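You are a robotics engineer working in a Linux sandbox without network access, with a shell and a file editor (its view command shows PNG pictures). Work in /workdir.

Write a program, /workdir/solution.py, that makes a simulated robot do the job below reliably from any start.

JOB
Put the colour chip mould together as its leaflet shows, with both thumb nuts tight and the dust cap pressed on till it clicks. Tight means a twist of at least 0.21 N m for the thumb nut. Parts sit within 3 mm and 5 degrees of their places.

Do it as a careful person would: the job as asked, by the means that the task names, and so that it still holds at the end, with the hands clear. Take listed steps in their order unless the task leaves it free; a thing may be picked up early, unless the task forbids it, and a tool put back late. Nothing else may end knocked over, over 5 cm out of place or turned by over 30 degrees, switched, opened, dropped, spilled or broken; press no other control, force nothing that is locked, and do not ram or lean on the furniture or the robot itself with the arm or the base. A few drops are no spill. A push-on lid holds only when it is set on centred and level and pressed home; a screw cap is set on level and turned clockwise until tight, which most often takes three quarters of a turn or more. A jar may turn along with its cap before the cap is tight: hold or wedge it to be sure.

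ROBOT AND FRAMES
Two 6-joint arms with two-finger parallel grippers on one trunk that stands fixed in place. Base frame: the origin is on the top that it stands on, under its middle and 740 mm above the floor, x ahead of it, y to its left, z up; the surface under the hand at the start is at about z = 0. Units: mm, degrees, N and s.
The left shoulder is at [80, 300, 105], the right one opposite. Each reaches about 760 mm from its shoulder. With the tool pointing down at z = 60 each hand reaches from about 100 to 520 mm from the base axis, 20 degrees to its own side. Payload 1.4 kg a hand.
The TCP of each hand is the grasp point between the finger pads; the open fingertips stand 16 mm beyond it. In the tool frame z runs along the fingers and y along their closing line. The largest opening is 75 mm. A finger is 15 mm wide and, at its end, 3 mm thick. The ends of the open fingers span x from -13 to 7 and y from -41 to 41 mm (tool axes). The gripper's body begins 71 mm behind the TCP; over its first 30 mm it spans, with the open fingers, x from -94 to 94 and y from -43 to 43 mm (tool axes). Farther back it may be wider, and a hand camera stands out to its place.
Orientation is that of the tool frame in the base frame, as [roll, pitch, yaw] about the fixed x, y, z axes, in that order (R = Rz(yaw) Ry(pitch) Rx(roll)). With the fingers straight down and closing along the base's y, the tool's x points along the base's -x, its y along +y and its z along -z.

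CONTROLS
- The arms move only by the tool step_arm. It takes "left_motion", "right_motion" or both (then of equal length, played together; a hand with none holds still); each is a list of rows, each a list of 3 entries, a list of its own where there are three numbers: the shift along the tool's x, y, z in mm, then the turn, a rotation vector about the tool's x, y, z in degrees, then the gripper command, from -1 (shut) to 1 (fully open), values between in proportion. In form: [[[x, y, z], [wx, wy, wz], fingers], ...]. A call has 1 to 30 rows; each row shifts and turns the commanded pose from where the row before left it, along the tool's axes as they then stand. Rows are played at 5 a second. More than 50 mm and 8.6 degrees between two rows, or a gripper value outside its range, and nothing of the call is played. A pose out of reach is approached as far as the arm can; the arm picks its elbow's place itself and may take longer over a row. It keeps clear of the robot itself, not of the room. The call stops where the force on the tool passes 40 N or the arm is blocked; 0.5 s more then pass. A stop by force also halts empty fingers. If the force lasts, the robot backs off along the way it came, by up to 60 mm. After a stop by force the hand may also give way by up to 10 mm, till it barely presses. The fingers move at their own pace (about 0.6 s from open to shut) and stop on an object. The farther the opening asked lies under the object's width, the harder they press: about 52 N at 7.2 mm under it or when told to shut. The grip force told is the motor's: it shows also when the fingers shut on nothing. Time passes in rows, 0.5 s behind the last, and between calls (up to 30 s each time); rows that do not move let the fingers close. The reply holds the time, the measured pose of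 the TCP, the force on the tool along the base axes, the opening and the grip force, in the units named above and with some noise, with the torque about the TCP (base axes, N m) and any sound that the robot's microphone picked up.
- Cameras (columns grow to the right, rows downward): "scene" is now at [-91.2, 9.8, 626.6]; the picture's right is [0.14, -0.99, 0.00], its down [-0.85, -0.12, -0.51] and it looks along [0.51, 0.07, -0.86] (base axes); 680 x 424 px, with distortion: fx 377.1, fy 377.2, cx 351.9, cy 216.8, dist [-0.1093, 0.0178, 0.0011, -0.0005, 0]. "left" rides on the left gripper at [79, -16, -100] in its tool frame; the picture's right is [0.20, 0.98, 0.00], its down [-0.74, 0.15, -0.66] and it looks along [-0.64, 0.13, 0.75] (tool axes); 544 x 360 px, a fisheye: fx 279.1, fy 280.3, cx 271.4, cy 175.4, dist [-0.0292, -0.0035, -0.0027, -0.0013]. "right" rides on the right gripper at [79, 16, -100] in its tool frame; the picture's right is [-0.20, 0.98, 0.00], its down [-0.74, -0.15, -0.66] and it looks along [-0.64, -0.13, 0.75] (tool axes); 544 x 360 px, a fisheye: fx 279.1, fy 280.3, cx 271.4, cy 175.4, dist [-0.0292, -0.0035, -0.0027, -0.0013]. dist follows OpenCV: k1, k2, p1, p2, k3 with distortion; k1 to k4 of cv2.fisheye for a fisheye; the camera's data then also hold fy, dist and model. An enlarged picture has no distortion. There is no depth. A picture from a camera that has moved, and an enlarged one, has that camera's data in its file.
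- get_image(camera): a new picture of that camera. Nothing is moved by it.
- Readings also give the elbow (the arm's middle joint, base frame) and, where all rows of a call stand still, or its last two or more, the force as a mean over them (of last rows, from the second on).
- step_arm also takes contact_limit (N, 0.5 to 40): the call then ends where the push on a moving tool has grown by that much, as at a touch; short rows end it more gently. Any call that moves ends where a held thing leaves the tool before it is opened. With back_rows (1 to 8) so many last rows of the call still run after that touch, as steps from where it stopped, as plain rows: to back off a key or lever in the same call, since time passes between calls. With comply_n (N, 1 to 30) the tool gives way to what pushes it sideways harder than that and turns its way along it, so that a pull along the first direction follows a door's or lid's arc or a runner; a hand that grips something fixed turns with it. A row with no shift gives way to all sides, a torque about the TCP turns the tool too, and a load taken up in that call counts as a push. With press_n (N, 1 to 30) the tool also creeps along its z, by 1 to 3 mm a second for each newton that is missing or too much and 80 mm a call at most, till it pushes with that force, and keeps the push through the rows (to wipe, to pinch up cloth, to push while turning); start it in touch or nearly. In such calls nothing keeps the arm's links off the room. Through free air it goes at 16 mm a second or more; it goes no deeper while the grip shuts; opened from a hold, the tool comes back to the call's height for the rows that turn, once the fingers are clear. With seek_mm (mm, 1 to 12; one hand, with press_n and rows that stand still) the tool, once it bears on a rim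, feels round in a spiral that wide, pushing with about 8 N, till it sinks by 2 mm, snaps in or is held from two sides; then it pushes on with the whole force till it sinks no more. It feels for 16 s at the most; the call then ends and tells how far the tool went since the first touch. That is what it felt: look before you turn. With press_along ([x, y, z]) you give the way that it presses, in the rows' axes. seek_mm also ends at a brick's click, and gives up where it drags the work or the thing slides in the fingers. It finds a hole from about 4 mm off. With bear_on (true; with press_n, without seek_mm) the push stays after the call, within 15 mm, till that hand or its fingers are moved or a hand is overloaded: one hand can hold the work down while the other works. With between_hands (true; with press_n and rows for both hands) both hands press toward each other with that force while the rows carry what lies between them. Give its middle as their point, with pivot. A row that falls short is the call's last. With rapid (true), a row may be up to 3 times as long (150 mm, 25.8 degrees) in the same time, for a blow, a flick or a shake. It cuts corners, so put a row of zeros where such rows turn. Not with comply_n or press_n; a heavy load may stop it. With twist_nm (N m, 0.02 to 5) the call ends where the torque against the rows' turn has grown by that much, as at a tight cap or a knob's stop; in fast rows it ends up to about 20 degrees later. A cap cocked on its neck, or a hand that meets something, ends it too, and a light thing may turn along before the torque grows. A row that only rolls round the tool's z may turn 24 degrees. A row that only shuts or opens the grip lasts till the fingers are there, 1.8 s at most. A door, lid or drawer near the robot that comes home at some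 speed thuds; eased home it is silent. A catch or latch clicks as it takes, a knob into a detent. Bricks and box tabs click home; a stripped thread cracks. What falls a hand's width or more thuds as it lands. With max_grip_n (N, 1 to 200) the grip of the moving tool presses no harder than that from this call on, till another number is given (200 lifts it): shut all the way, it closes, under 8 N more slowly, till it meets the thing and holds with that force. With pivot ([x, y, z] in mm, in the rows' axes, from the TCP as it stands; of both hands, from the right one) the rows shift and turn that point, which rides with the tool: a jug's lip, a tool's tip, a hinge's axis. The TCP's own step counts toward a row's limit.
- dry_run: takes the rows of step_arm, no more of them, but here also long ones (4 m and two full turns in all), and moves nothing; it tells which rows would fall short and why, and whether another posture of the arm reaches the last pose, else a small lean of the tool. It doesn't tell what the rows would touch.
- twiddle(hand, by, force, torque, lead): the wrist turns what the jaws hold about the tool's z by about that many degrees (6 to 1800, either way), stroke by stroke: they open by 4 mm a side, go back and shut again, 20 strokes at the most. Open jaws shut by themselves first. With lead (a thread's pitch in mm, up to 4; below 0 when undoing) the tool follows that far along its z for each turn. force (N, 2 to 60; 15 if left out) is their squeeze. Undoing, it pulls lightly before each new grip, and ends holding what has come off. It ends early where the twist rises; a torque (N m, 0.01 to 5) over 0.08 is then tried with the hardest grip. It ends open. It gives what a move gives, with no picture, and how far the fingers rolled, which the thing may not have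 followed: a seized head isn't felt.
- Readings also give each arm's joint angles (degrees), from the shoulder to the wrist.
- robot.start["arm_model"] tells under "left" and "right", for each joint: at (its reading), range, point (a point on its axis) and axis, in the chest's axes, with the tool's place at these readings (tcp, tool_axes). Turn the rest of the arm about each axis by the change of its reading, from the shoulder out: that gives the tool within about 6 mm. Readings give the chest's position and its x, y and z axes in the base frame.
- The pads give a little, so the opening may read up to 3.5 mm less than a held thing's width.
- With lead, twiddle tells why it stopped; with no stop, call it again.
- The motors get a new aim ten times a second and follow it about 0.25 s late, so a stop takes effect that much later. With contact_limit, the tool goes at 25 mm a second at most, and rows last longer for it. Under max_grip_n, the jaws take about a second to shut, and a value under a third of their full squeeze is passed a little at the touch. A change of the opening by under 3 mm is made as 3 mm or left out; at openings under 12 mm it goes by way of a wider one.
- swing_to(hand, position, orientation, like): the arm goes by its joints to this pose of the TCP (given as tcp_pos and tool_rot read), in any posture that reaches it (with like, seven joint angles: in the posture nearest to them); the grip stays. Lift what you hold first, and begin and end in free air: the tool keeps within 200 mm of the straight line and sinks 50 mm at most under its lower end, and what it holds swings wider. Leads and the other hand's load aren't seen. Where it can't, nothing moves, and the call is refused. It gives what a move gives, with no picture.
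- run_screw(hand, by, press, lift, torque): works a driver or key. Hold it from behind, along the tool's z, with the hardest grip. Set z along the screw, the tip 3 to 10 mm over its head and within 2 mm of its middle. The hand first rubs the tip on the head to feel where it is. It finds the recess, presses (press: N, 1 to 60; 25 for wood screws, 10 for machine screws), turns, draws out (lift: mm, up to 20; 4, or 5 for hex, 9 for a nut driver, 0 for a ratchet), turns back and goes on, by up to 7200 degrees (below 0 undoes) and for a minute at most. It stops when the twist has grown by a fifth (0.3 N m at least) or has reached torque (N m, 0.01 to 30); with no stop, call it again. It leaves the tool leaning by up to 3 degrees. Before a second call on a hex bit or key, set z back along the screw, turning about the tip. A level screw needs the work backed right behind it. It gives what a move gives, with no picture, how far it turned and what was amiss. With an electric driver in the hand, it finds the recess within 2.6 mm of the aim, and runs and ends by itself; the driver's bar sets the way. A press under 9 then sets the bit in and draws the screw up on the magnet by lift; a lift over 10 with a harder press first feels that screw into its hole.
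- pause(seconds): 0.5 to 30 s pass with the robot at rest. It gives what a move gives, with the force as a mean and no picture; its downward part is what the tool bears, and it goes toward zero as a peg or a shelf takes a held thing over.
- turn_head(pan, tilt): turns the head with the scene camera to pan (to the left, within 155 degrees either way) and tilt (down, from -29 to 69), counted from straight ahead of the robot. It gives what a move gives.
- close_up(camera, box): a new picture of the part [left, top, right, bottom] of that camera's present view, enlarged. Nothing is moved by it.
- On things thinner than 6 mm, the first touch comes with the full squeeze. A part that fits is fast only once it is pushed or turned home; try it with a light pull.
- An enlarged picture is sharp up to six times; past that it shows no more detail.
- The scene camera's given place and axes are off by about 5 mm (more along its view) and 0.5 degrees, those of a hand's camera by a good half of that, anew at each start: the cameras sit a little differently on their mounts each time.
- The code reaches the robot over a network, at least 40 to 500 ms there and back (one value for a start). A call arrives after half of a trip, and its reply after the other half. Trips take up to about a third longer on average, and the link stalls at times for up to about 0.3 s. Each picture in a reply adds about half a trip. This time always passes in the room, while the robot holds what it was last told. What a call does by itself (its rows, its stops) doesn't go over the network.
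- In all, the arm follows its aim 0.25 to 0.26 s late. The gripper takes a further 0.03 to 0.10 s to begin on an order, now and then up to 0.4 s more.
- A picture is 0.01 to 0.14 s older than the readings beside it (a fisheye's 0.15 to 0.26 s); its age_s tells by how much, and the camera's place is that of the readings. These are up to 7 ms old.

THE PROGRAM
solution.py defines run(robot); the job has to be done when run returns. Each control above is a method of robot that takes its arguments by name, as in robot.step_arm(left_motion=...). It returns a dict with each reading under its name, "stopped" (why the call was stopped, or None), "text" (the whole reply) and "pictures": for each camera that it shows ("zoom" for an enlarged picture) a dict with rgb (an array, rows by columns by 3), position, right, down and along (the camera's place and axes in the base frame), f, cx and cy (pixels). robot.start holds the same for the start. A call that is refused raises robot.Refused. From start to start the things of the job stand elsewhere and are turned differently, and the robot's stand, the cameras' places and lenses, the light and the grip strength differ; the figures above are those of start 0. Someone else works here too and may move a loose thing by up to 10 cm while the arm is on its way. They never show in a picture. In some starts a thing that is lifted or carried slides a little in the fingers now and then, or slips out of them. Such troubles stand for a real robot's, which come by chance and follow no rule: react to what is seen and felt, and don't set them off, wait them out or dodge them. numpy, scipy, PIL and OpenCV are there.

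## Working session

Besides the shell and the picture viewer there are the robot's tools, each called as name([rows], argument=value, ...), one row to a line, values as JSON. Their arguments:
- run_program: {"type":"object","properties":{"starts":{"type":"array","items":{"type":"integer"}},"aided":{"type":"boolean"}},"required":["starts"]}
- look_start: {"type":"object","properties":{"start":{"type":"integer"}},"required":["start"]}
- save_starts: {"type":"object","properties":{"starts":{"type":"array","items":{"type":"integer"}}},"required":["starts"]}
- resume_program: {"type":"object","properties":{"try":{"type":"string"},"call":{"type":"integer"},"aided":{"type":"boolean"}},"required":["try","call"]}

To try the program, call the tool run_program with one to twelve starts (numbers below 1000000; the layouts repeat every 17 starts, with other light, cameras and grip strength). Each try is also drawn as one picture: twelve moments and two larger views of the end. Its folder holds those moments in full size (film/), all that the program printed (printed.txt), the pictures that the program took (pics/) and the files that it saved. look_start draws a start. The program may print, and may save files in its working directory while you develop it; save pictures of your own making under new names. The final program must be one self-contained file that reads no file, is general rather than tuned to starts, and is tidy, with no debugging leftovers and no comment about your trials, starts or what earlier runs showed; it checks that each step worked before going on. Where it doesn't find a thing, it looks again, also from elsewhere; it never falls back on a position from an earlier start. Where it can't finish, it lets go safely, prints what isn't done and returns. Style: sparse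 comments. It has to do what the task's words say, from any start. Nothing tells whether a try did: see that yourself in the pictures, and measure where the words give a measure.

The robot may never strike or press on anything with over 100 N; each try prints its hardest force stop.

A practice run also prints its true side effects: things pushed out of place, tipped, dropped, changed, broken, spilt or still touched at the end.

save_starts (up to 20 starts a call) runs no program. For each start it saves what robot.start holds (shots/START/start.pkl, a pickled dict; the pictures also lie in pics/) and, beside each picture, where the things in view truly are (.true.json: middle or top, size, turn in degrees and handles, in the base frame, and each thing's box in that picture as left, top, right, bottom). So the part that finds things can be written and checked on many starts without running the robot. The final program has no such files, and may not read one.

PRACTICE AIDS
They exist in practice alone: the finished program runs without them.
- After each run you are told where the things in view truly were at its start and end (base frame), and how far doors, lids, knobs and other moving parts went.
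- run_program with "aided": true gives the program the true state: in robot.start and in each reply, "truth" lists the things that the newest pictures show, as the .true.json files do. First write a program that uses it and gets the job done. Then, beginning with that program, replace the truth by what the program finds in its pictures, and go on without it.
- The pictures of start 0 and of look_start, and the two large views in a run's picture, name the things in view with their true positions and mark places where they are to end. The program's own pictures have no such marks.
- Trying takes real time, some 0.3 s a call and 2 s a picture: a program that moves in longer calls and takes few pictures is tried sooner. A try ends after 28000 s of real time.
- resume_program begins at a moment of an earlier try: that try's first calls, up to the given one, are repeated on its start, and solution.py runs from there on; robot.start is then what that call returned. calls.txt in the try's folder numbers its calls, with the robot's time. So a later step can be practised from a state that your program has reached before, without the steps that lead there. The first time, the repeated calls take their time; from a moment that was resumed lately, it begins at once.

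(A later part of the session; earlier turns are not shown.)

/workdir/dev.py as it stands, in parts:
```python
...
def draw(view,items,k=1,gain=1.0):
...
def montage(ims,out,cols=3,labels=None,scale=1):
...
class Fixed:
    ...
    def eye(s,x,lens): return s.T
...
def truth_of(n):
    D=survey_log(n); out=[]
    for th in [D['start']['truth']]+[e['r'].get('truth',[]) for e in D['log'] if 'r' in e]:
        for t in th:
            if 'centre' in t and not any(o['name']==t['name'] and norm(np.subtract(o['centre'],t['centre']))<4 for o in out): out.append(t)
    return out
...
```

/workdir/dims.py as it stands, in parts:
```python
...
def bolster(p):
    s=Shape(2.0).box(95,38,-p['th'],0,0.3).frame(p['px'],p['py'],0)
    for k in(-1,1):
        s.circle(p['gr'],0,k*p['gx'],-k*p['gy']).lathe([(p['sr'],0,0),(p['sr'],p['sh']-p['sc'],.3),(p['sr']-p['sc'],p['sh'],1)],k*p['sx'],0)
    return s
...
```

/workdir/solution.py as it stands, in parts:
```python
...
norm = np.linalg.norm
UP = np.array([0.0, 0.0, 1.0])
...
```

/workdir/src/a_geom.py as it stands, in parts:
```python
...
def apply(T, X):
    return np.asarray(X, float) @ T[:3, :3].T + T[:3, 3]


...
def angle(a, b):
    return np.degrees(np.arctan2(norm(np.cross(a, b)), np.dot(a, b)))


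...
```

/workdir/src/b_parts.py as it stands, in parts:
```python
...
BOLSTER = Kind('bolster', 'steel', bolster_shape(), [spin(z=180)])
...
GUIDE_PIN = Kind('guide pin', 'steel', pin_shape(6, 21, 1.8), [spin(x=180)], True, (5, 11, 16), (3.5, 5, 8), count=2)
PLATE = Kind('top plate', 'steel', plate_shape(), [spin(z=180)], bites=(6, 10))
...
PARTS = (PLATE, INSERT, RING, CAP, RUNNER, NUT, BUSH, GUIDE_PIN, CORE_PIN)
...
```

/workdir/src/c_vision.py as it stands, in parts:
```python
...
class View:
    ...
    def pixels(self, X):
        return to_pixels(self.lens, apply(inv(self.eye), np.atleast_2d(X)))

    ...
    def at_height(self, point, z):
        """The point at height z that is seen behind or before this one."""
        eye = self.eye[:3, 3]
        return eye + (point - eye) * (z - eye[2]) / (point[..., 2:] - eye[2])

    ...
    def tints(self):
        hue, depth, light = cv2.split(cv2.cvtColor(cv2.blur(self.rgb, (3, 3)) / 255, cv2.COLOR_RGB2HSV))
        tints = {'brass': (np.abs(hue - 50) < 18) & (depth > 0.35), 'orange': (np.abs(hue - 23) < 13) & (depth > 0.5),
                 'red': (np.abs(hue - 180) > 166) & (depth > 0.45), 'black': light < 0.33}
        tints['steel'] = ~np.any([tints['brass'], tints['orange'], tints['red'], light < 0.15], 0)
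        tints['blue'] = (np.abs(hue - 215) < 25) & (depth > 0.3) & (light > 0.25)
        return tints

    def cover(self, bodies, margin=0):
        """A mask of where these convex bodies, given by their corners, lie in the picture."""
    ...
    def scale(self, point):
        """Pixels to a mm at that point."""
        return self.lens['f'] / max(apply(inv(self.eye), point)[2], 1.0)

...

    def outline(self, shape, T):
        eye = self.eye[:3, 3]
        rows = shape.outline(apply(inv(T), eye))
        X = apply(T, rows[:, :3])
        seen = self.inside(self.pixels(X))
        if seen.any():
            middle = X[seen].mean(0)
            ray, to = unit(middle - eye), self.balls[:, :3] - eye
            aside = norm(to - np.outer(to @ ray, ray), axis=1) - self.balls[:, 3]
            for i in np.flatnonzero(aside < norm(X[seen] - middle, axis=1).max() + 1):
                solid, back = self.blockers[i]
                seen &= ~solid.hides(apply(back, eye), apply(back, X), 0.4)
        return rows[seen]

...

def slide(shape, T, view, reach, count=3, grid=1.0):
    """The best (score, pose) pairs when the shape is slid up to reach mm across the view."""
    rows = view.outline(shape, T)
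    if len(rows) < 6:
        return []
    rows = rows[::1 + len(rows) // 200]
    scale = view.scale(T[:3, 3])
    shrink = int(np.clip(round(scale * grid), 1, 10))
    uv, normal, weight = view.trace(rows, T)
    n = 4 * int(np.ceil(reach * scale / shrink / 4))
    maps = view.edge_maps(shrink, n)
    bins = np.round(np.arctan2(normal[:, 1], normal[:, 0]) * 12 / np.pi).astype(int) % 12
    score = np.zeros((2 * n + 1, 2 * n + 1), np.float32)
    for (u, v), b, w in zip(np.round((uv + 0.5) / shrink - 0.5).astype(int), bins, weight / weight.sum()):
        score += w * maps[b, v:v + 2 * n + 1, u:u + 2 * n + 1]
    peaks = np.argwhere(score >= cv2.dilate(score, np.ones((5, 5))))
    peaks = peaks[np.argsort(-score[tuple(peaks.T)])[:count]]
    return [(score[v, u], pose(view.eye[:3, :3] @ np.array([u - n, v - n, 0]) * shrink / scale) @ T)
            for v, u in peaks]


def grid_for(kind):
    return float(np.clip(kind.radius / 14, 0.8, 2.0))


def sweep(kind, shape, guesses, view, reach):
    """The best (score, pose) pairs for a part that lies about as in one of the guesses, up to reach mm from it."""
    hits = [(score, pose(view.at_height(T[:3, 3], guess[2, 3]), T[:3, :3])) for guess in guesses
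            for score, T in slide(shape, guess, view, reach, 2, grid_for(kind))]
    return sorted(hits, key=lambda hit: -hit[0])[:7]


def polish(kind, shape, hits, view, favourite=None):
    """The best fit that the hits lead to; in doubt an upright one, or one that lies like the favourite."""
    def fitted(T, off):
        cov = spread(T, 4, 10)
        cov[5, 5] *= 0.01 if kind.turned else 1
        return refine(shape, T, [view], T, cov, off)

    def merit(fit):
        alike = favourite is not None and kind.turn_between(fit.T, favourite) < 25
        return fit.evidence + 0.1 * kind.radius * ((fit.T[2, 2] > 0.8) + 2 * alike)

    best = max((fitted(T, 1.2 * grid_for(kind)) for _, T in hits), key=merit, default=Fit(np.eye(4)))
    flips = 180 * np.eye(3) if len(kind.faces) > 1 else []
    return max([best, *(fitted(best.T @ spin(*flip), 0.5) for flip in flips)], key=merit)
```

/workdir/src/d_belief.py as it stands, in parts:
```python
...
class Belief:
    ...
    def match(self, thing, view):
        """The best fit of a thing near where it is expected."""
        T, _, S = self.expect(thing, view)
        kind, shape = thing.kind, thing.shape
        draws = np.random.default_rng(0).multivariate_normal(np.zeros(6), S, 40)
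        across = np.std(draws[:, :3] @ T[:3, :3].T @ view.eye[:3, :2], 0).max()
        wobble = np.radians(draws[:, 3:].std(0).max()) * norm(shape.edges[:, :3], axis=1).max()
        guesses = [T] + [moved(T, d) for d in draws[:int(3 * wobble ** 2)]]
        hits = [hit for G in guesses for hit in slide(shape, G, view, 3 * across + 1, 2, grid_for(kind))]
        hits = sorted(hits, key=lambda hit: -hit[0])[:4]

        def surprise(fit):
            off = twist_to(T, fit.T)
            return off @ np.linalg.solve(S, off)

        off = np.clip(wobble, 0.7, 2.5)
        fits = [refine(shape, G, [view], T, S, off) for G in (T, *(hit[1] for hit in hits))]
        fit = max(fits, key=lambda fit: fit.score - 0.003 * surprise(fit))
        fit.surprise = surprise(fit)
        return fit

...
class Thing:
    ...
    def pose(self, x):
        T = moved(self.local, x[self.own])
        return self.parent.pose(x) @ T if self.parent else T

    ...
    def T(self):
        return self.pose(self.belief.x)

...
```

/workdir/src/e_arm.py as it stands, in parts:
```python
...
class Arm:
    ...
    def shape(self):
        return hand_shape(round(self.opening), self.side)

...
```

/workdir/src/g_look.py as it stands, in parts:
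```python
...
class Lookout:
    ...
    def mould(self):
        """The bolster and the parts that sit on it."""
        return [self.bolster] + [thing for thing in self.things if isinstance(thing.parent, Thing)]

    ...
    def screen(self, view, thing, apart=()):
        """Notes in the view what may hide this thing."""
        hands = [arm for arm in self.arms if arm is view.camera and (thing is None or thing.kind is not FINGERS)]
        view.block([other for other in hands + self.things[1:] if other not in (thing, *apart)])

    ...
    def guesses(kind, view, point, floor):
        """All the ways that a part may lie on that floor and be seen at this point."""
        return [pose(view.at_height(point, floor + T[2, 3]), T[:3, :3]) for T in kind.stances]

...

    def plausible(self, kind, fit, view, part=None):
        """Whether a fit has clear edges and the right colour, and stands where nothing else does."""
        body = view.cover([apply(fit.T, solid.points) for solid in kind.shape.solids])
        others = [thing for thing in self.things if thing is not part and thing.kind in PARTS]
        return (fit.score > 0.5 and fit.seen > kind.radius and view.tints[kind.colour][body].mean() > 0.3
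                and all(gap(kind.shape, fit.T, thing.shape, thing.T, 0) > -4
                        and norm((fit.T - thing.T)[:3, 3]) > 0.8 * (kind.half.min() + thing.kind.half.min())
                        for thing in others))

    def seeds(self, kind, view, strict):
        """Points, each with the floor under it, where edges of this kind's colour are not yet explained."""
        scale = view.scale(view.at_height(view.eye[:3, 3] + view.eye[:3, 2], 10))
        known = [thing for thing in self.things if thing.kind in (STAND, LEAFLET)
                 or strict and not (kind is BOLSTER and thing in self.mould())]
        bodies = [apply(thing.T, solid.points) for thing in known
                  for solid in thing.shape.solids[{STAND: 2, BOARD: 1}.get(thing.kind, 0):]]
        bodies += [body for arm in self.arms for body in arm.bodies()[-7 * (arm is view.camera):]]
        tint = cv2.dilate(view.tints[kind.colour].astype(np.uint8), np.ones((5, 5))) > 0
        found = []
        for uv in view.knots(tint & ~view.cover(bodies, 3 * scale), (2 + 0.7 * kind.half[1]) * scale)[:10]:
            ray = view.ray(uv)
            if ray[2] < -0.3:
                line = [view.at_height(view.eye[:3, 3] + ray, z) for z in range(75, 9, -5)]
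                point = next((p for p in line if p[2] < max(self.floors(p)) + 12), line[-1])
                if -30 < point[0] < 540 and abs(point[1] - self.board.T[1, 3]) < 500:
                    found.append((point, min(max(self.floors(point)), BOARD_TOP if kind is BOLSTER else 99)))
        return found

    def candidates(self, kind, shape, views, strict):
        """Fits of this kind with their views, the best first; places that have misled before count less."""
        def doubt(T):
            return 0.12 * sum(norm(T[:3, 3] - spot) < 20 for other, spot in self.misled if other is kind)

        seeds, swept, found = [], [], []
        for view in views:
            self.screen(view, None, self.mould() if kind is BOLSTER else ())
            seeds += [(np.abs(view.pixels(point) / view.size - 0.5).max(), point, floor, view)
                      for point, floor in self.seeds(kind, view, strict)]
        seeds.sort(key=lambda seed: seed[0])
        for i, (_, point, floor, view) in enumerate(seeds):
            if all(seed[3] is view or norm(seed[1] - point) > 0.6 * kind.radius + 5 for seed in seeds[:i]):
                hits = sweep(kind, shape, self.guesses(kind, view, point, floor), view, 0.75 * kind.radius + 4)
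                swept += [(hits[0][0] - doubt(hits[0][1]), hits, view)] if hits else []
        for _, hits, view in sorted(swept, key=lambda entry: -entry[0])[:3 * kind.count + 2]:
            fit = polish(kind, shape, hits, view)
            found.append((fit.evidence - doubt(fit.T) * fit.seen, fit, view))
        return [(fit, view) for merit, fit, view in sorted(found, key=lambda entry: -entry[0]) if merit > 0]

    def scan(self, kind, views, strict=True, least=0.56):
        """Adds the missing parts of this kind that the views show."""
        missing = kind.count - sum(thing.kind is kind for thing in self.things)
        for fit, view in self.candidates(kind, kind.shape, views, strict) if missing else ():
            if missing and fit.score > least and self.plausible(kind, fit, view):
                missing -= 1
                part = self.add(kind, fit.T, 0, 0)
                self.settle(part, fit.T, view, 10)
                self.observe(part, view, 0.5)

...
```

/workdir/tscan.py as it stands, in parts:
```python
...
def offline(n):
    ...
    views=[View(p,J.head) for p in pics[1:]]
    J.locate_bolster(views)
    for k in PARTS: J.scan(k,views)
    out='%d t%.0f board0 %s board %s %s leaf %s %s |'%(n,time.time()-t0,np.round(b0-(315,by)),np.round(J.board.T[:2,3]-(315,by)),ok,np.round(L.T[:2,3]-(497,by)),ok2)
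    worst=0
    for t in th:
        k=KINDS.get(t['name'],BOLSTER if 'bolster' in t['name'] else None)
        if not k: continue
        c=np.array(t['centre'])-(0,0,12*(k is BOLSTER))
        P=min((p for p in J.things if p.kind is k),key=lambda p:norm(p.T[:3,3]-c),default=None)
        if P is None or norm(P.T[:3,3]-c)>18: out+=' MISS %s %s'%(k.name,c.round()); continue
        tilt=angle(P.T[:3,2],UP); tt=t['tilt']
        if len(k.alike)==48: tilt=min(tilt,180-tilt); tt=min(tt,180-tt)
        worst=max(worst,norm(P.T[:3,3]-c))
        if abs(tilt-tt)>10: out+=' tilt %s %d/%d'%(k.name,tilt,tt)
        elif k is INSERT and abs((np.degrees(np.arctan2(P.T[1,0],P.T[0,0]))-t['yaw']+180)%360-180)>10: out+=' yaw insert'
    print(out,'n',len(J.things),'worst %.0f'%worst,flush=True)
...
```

```bash
cd /workdir && python3 - <<'E'
s=open('src/c_vision.py').read()
s=s.replace('''    def outline(self, shape, T):
        eye''','''    def outline(self, shape, T, blocked=True):
        eye''').replace("        if seen.any():\n","        if blocked and seen.any():\n")
s=s.replace('''def slide(shape, T, view, reach, count=3, grid=1.0):
    """The best (score, pose) pairs when the shape is slid up to reach mm across the view."""
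    rows = view.outline(shape, T)
    if len(rows) < 6:
        return []
    rows = rows[::1 + len(rows) // 200]
''','''def slide(shape, T, view, reach, grid, blocked=True):
    """The two best (score, pose) pairs when the shape is slid up to reach mm across the view."""
    rows = view.outline(shape, T, blocked)
    if len(rows) < 6:
        return []
    length = rows[:, 6].sum() * shape.step
    rows = rows[::1 + len(rows) // 120]
''').replace("[:count]]","[:2]]").replace("return [(score[v, u], pose(","return [(score[v, u] * length ** 0.5, pose(")
s=s.replace("slide(shape, guess, view, reach, 2, grid_for(kind))","slide(shape, guess, view, reach, grid_for(kind), False)")
open('src/c_vision.py','w').write(s)
s=open('src/d_belief.py').read()
s=s.replace("slide(shape, G, view, 3 * across + 1, 2, grid_for(kind))","slide(shape, G, view, 3 * across + 1, grid_for(kind))")
open('src/d_belief.py','w').write(s)
s=open('src/g_look.py').read()
i=s.index('    def plausible('); j=s.index('    def seeds(')
s=s[:i]+'''    def plausible(self, kind, fit, view, part=None):
        """Whether a fit has clear edges and the right colour, and isn't just another loose part."""
        body = view.cover([apply(fit.T, solid.points) for solid in kind.shape.solids])
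        others = view.cover([apply(thing.T, thing.shape.points) for thing in self.things
                             if thing is not part and thing.kind in PARTS[1:] and not thing.parent])
        return (fit.score > 0.5 and fit.seen > 2.5 * kind.radius
                and view.tints[kind.colour][body].mean() > 0.3 and others[body].mean() < 0.6)

'''+s[j:]
s=s.replace('''                swept += [(hits[0][0] - doubt(hits[0][1]), hits, view)] if hits else []
        for _, hits, view in sorted(swept, key=lambda entry: -entry[0])[:3 * kind.count + 2]:
            fit = polish(kind, shape, hits, view)
            found.append((fit.evidence - doubt(fit.T) * fit.seen, fit, view))
''','''                swept += [(hits[0][0] * (1 - 2 * doubt(hits[0][1])), hits, view)] if hits else []
        for _, hits, view in sorted(swept, key=lambda entry: -entry[0]):
            ray = view.at_height(hits[0][1][:3, 3], 0)
            if len(found) < 2 * kind.count + 2 and all(norm(view.at_height(fit.T[:3, 3], 0) - ray) > 6
                                                       for _, fit, _ in found):
                fit = polish(kind, shape, hits, view)
                found.append((fit.evidence - doubt(fit.T) * fit.seen, fit, view))
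''').replace("ray = view.at_height(hits","foot = view.at_height(hits").replace(", 0) - ray) > 6",", 0) - foot) > 6")
open('src/g_look.py','w').write(s)
E
(V=pin python3 tscan.py 3 0 1 2 4 5 6 7 8 > v/1.txt & V=pin python3 tscan.py 10 9 11 12 13 14 15 16 > v/2.txt; wait); cat v/1.txt v/2.txt | grep -v "^   core"
```

```text
   guide pin ['[ 384 -140   16] 0.68/18', '[156 300  26] 0.62/10', '[278 162  24] 0.67/9', '[144 271  13] 0.51/1']
3 t38 board0 [4. 7.] board [5. 1.] True leaf [8. 1.] True | MISS guide pin [447. 168.  29.] MISS guide pin [451. 139.  29.] MISS core pin [ 486. -138.   12.] n 18 worst 17
   guide pin ['[ 370 -113   14] 0.88/19', '[284 243  24] 0.63/11', '[86 59 14] 0.61/10', '[110  51  17] 0.77/5', '[ 385 -188   14] 0.56/5']
0 t40 board0 [ 5. -2.] board [3. 3.] True leaf [ 5. -0.] True | MISS guide pin [427. 242.  29.] MISS guide pin [461. -15.  29.] n 18 worst 13
   guide pin ['[181 255  33] 0.72/31', '[ 377 -118   16] 0.81/17', '[444 181  22] 0.62/13', '[465 222  31] 0.56/6', '[111  24  21] 0.54/4']
1 t43 board0 [12. -4.] board [10. -2.] True leaf [13.  2.] True | MISS guide pin [413. 312.   7.] MISS core pin [446. 185.  23.] MISS guide pin [456. 151.  29.] MISS sprue bush [444. 112.  25.] MISS thumb nut [ 247. -267.   17.] n 18 worst 13
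   guide pin ['[467 293  25] 0.80/33', '[412 -61  15] 0.97/18', '[373  30  26] 0.66/13', '[168  56   5] 0.59/10', '[404 -32  22] 0.62/9']
2 t43 board0 [14. -3.] board [10. -4.] True leaf [ 2. -4.] True | MISS guide pin [431. 390.  29.] tilt sprue bush 179/0 MISS thumb nut [ 474. -150.   12.] n 18 worst 16
   guide pin ['[255 230  15] 0.76/20', '[370 -70  16] 0.79/18', '[371 -86  15] 0.65/12', '[167 231   5] 0.97/11', '[167 231   5] 0.97/11']
4 t40 board0 [ 2. -1.] board [4. 2.] True leaf [  7. -26.] True | MISS guide pin [446. 298.  29.] MISS guide pin [444. 177.  29.] MISS core pin [473. 306.  15.] n 17 worst 15
   guide pin ['[459  55  22] 0.69/21', '[379 -65  15] 0.87/20', '[362 -83  37] 0.64/17', '[ 167 -101   11] 0.66/16', '[467 218  24] 0.56/7']
5 t47 board0 [13. -1.] board [11.  3.] True leaf [13.  2.] True | MISS guide pin [438.  51.  29.] MISS guide pin [450. 135.  29.] n 19 worst 18
   guide pin ['[ 457 -254   26] 0.80/33', '[312   6  23] 0.73/20', '[ 468 -108    6] 0.74/16', '[441 -81  23] 0.57/7', '[469  39  17] 0.57/6']
6 t43 board0 [10. -4.] board [11. -5.] True leaf [13. -5.] True | MISS guide pin [428. 121.  29.] MISS runner block [104.  14.  13.] MISS top plate [ 390. -205.   23.] MISS sprue bush [ 270. -446.   25.] MISS locating ring [ 402. -409.   14.] MISS thumb nut [ 179. -409.   17.] MISS thumb nut [ 166. -358.   17.] n 20 worst 13
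   guide pin ['[455 -33  24] 0.73/27', '[ 373 -178   13] 0.86/19', '[ 387 -246   14] 0.72/18', '[ 213 -168   15] 0.70/14', '[156  39  20] 0.59/6']
7 t43 board0 [ 8. -2.] board [ 4. -1.] True leaf [  7. -17.] True | MISS guide pin [444. -30.  29.] MISS guide pin [486. 175.   6.] n 18 worst 14
   guide pin ['[434 328  30] 0.85/49', '[255 320  14] 0.79/18', '[374 -77  17] 0.74/16', '[375 -86  15] 0.63/11', '[145  50  18] 0.55/5']
8 t43 board0 [5. 2.] board [9. 2.] True leaf [2. 3.] True | MISS guide pin [421. 206.  29.] n 19 worst 16
   guide pin ['[480 298  18] 0.85/41', '[367 -60  17] 0.79/18', '[ 379 -130   15] 0.65/13', '[273 249  21] 0.60/12', '[167 -37  26] 0.58/8']
10 t39 board0 [-9. -5.] board [ 3. -4.] True leaf [ -3. -16.] True | MISS guide pin [487. 268.   6.] MISS core pin [187. -64.  23.] n 18 worst 14
   guide pin ['[454 116  27] 0.84/38', '[147 -13  17] 0.86/19', '[ 368 -175   13] 0.82/17', '[144 -13  25] 0.71/15', '[457  47  26] 0.60/13']
9 t39 board0 [-7.  6.] board [0. 2.] True leaf [-5. -3.] True | MISS guide pin [458.  73.  29.] n 19 worst 7
   guide pin ['[356 -80  34] 0.67/20', '[372 -56  31] 0.68/13', '[236 210  25] 0.65/11', '[472 122  26] 0.56/8', '[ 392 -146   28] 0.52/3']
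11 t42 board0 [7. 5.] board [4. 8.] True leaf [6. 5.] True | MISS guide pin [464. 116.  29.] MISS guide pin [456. 314.  29.] MISS core pin [427. 299.  23.] n 19 worst 13
   guide pin ['[368 -71  14] 0.90/20', '[366   5  16] 0.78/16', '[156 301   7] 0.80/14', '[ 379 -142   14] 0.61/10', '[458  27  23] 0.56/8']
12 t40 board0 [-7. -9.] board [-1. -1.] True leaf [-7. -6.] True | MISS guide pin [427. 290.  29.] tilt cavity insert 0/22 MISS guide pin [473. 307.  21.] n 19 worst 11
   guide pin ['[452  43  20] 0.70/24', '[191 200  20] 0.76/21', '[367 -60  13] 0.93/19', '[ 390 -148   23] 0.63/13', '[445 -74  17] 0.57/8']
13 t44 board0 [-6. -6.] board [-0.  2.] True leaf [-5. -6.] True | tilt guide pin 50/0 MISS core pin [483. 276.   5.] MISS guide pin [449. 189.  29.] n 18 worst 13
   guide pin ['[462 288  22] 0.88/41', '[409 -99  25] 0.91/21', '[ 395 -143   15] 0.74/18', '[190 310  22] 0.69/16', '[379 -72  18] 0.72/15']
14 t42 board0 [23. -1.] board [14. -2.] True leaf [20. 43.] True | MISS guide pin [426. 128.  29.] MISS core pin [461. 320.  23.] MISS guide pin [440. 287.  29.] MISS core pin [479. 118.   5.] MISS sprue bush [ 459. -267.   25.] MISS thumb nut [ 257. -176.   17.] n 18 worst 16
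   guide pin ['[445  93  27] 0.88/42', '[156 186  11] 0.85/23', '[ 409 -258   13] 0.86/19', '[ 371 -170   14] 0.80/19', '[ 214 -169   14] 0.68/12']
15 t44 board0 [0. 1.] board [5. 1.] True leaf [8. 3.] True | MISS guide pin [472.  83.  21.] n 19 worst 17
   guide pin ['[440 154  30] 0.88/44', '[472 191  25] 0.87/42', '[143  30  -1] 0.66/21', '[173  83   4] 0.59/12', '[ 213 -140   25] 0.55/5']
16 t44 board0 [18. 10.] board [14. 13.] True leaf [20. -7.] True | MISS cavity insert [146.  31.  18.] MISS core pin [ 456. -115.   23.] MISS guide pin [454. 178.  29.] MISS core pin [476. -80.   5.] MISS top plate [386. -90.  23.] MISS sprue bush [440.   8.  25.] MISS locating ring [ 328. -330.   14.] MISS dust cap [ 455. -286.   16.] MISS thumb nut [ 260. -287.   17.] n 18 worst 18
```

```bash
cd /workdir && python3 - <<'E'
s=open('tscan.py').read()
s=s.replace("    worst=0\n","""    worst=0
    tb=[t for t in th if 'bolster' in t['name']][0]; off=J.bolster.T[:3,3]-(np.array(tb['centre'])-(0,0,12)); J.off=off
""").replace("c=np.array(t['centre'])-(0,0,12*(k is BOLSTER))","c=np.array(t['centre'])-(0,0,12*(k is BOLSTER))+off")
open('tscan.py','w').write(s)
E
cat > t.py <<'E'
from tscan import *
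import tscan
tscan.PARTS=(PLATE,)
ims=[];lab=[]
for n in (0,3,4,11):
    J,views=offline(n)
    for t in truth_of(n):
        if t['name']!='guide pin': continue
        c=np.array(t['centre'])+J.off
        v=min(views,key=lambda v:np.abs(v.pixels(c)/v.size-.5).max()); J.screen(v,None)
        S=J.seeds(GUIDE_PIN,v,True)
        d=[norm(v.pixels(p)-v.pixels(c))/v.scale(c) for p,f in S]
        hits=sweep(GUIDE_PIN,GUIDE_PIN.shape,J.guesses(GUIDE_PIN,v,c,8),v,20); fit=polish(GUIDE_PIN,GUIDE_PIN.shape,hits,v)
        print(n,c.round(),'seed',len(S),np.argmin(d),round(min(d)),'hits',[(round(float(h[0]),1),round(angle(h[1][:3,2],UP))) for h in hits[:4]],'fit %.2f %.0f'%(fit.score,fit.evidence),(fit.T[:3,3]-c).round())
        u,w=v.pixels(c)[0].astype(int)*3
        ims.append(np.pad(draw(v,[(GUIDE_PIN.shape,fit.T)],3),((200,200),(200,200),(0,0)))[w:w+400,u:u+400]);lab.append(n)
montage(ims,'v/a.png',4,lab)
E
python3 t.py | grep -v board0
```

```text
0 [429. 244.  29.] seed 10 2 13 hits [(5.2, 0), (4.1, 55), (4.1, 90), (3.9, 90)] fit 0.93 50 [ 1.  1. -1.]
0 [463. -13.  29.] seed 10 1 12 hits [(4.7, 25), (4.6, 90), (4.6, 90), (4.5, 55)] fit 0.73 24 [ 5.  0. -3.]
3 [451. 167.  29.] seed 10 2 8 hits [(5.0, 55), (4.7, 90), (4.6, 55), (4.6, 90)] fit 0.54 6 [-17. -24.   6.]
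3 [455. 138.  29.] seed 10 3 9 hits [(5.1, 90), (5.0, 90), (5.0, 55), (5.0, 55)] fit 0.56 8 [-0.  4.  2.]
4 [450. 298.  29.] seed 10 4 11 hits [(5.3, 0), (4.7, 55), (4.7, 25), (4.5, 55)] fit 0.89 52 [-1.  2. -1.]
4 [448. 177.  29.] seed 10 3 8 hits [(5.5, 90), (5.4, 0), (5.3, 90), (4.9, 55)] fit 0.88 42 [ 3.  3. -3.]
11 [466. 122.  29.] seed 10 3 13 hits [(5.7, 90), (5.7, 90), (5.0, 90), (5.0, 90)] fit 0.58 11 [ 31. -20. -19.]
11 [458. 320.  29.] seed 10 7 10 hits [(4.9, 55), (4.9, 0), (4.7, 55), (4.4, 0)] fit 0.84 45 [ 1.  1. -1.]
```

View /workdir/v/a.png

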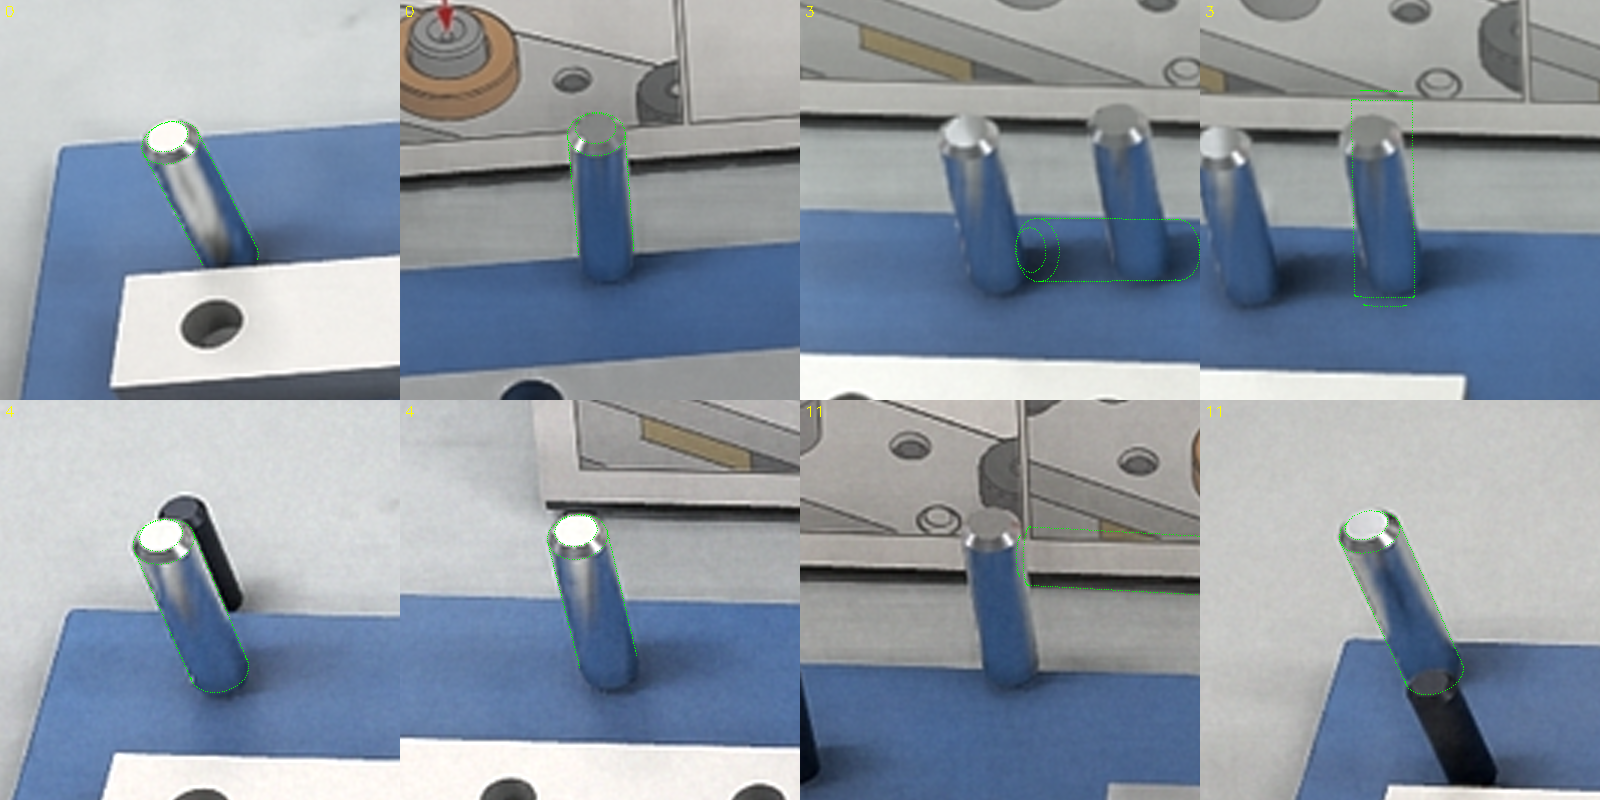

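```bash
cd /workdir && python3 - <<'E'
s=open('src/c_vision.py').read()
s=s.replace('''    score = np.zeros((2 * n + 1, 2 * n + 1), np.float32)
''','''    weight = weight / (np.bincount(bins, weight)[bins] + 1e-6) ** 0.25
    score = np.zeros((2 * n + 1, 2 * n + 1), np.float32)
''')
s=s.replace('''    return sorted(hits, key=lambda hit: -hit[0])[:7]
''','''    hits.sort(key=lambda hit: -hit[0])
    return [T for _, T in hits if T[2, 2] > 0.99][:1] + [T for _, T in hits[:7]]
''').replace('''    """The best (score, pose) pairs for a part that lies about as in one of the guesses, up to reach mm from it."""''','''    """Likely poses of a part that lies about as in one of the guesses, up to reach mm from it."""''')
s=s.replace("def polish(kind, shape, hits, view, favourite=None):","def polish(kind, shape, hits, view, favourite=None, flips=True):")
s=s.replace("for _, T in hits), key=merit","for T in hits), key=merit").replace("    flips = 180 * np.eye(3) if len(kind.faces) > 1 else []\n","    flips = 180 * np.eye(3) if flips and len(kind.faces) > 1 else []\n")
open('src/c_vision.py','w').write(s)
s=open('src/g_look.py').read()
i=s.index('    def candidates('); j=s.index('    def scan(')
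s=s[:i]+'''    def candidates(self, kind, shape, views, strict):
        """Fits of this kind with their views, the best first; places that have misled before count less."""
        def merit(entry):
            doubts = sum(norm(entry[0].T[:3, 3] - spot) < 20 for other, spot in self.misled if other is kind)
            return entry[0].evidence - 0.12 * doubts * entry[0].seen

        seeds, found = [], []
        for view in views:
            self.screen(view, None, self.mould() if kind is BOLSTER else ())
            seeds += [(np.abs(view.pixels(point) / view.size - 0.5).max(), point, floor, view)
                      for point, floor in self.seeds(kind, view, strict)]
        seeds.sort(key=lambda seed: seed[0])
        for i, (_, point, floor, view) in enumerate(seeds):
            if all(seed[3] is view or norm(seed[1] - point) > 0.4 * kind.radius for seed in seeds[:i]):
                hits = sweep(kind, shape, self.guesses(kind, view, point, floor), view, 0.75 * kind.radius + 4)
                found.append((polish(kind, shape, hits[:3], view, flips=False), hits, view))
        found = [(polish(kind, shape, [fit.T, *hits[3:]], view), view)
                 for fit, hits, view in sorted(found, key=merit, reverse=True)[:3 * kind.count + 1] if fit.seen]
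        return [entry for entry in sorted(found, key=merit, reverse=True) if merit(entry) > 0]

'''+s[j:]
s=s.replace("* scale)[:10]:","* scale)[:12]:")
open('src/g_look.py','w').write(s)
E
(V=guide python3 tscan.py 3 0 1 2 4 5 6 7 8 > v/1.txt & V=guide python3 tscan.py 10 9 11 12 13 14 15 16 > v/2.txt; wait); cat v/1.txt v/2.txt | sed 's/board0.*|//'
```

```text
   guide pin ['[452 141  31] 0.72/30', '[460 143  22] 0.77/28', '[445 138  39] 0.71/28', '[374 -64  13] 0.92/18', '[ 508 -174    1] 0.62/10']
3 t53  MISS guide pin [450. 166.  29.] n 19 worst 14
   guide pin ['[431 245  27] 0.93/48', '[ 212 -114   16] 0.84/25', '[472 -13  21] 0.73/24', '[472 -13  21] 0.73/24', '[ 25 -28  12] 0.67/23']
0 t59  MISS guide pin [463. -13.  29.] n 19 worst 13
   guide pin ['[470 152  22] 0.83/35', '[471 152  22] 0.83/35', '[184 259  27] 0.75/33', '[ 33 -35   6] 0.71/28', '[ 33 -35   7] 0.71/28']
1 t65  MISS guide pin [422. 310.   7.] n 19 worst 12
   guide pin ['[445 387  27] 0.85/39', '[467 293  25] 0.80/33', '[34 25  1] 0.73/27', '[518 -97  15] 0.97/26', '[ 481 -155   17] 0.67/21']
2 t66  tilt sprue bush 179/0 MISS thumb nut [ 482. -155.   12.] n 18 worst 14
   guide pin ['[449 301  28] 0.89/52', '[450 301  27] 0.91/48', '[452 181  23] 0.88/41', '[452 181  24] 0.88/41', '[457 183  18] 0.87/36']
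4 t62  MISS core pin [476. 307.  15.] n 19 worst 13
   guide pin ['[456  55  21] 0.89/39', '[460 138  28] 0.79/37', '[478 143  10] 0.72/25', '[166  80  13] 0.77/22', '[33 34  9] 0.66/21']
5 t68  n 19 worst 14
   guide pin ['[440 118  25] 0.91/46', '[441 118  25] 0.91/45', '[ 466 -258   16] 0.87/36', '[ 465 -258   19] 0.84/34', '[ 460 -255   24] 0.81/33']
6 t62  MISS thumb nut [ 187. -413.   17.] n 20 worst 14
   guide pin ['[454 -33  24] 0.89/41', '[454 -33  24] 0.89/41', '[ 517 -315   10] 0.71/16', '[ 213 -168   15] 0.69/14', '[458 144  16] 0.65/14']
7 t62  MISS guide pin [489. 174.   6.] n 18 worst 13
   guide pin ['[437 330  28] 0.89/52', '[434 328  30] 0.85/48', '[441 333  23] 0.92/47', '[428 207  31] 0.82/34', '[431 -80  13] 0.99/19']
8 t69  n 19 worst 12
   guide pin ['[487 302  10] 0.88/45', '[484 300  14] 0.87/43', '[370  19  13] 0.89/19', '[491 263   4] 0.65/15', '[ 432 -126   22] 0.69/13']
10 t58  MISS core pin [189. -67.  23.] n 18 worst 11
   guide pin ['[456 117  25] 0.84/37', '[456 117  25] 0.84/37', '[ 460 -217   21] 0.71/28', '[ 467 -260   13] 0.71/27', '[ 275 -440   13] 0.69/25']
9 t59  MISS guide pin [456.  74.  29.] n 19 worst 14
   guide pin ['[463 324  26] 0.89/43', '[466 326  22] 0.90/43', '[469 327  20] 0.91/43', '[288 -55  14] 0.95/25', '[468 122  27] 0.67/22']
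11 t64  MISS guide pin [464. 122.  29.] MISS core pin [427. 305.  23.] n 19 worst 13
   guide pin ['[423 287  33] 0.92/50', '[477 308  16] 0.91/48', '[208 -68  17] 0.76/20', '[149 293  23] 0.66/16', '[ 33 -34   3] 0.64/14']
12 t63  MISS core pin [478. 252.   5.] tilt cavity insert 0/22 n 19 worst 12
   guide pin ['[454 189  23] 0.84/36', '[455 189  22] 0.84/36', '[451  41  20] 0.82/32', '[452  41  20] 0.82/32', '[ 22 -35  10] 0.68/23']
13 t68  MISS core pin [481. 274.   5.] n 19 worst 15
   guide pin ['[461 287  23] 0.87/41', '[462 287  22] 0.88/41', '[440 124  29] 0.77/31', '[440 124  28] 0.77/31', '[300 -64  14] 0.98/22']
14 t62  MISS core pin [491. 115.   5.] n 19 worst 17
   guide pin ['[445  93  27] 0.88/43', '[446  93  26] 0.88/42', '[448  94  24] 0.88/41', '[ 27 -30  12] 0.66/22', '[295 302  18] 0.58/12']
15 t69  MISS guide pin [475.  83.  21.] n 19 worst 14
   guide pin ['[440 154  31] 0.88/44', '[440 154  30] 0.88/44', '[476 192  22] 0.88/40', '[483 195  14] 0.89/39', '[483 -67  32] 0.73/30']
16 t72  MISS cavity insert [160.  40.  18.] n 18 worst 14
```

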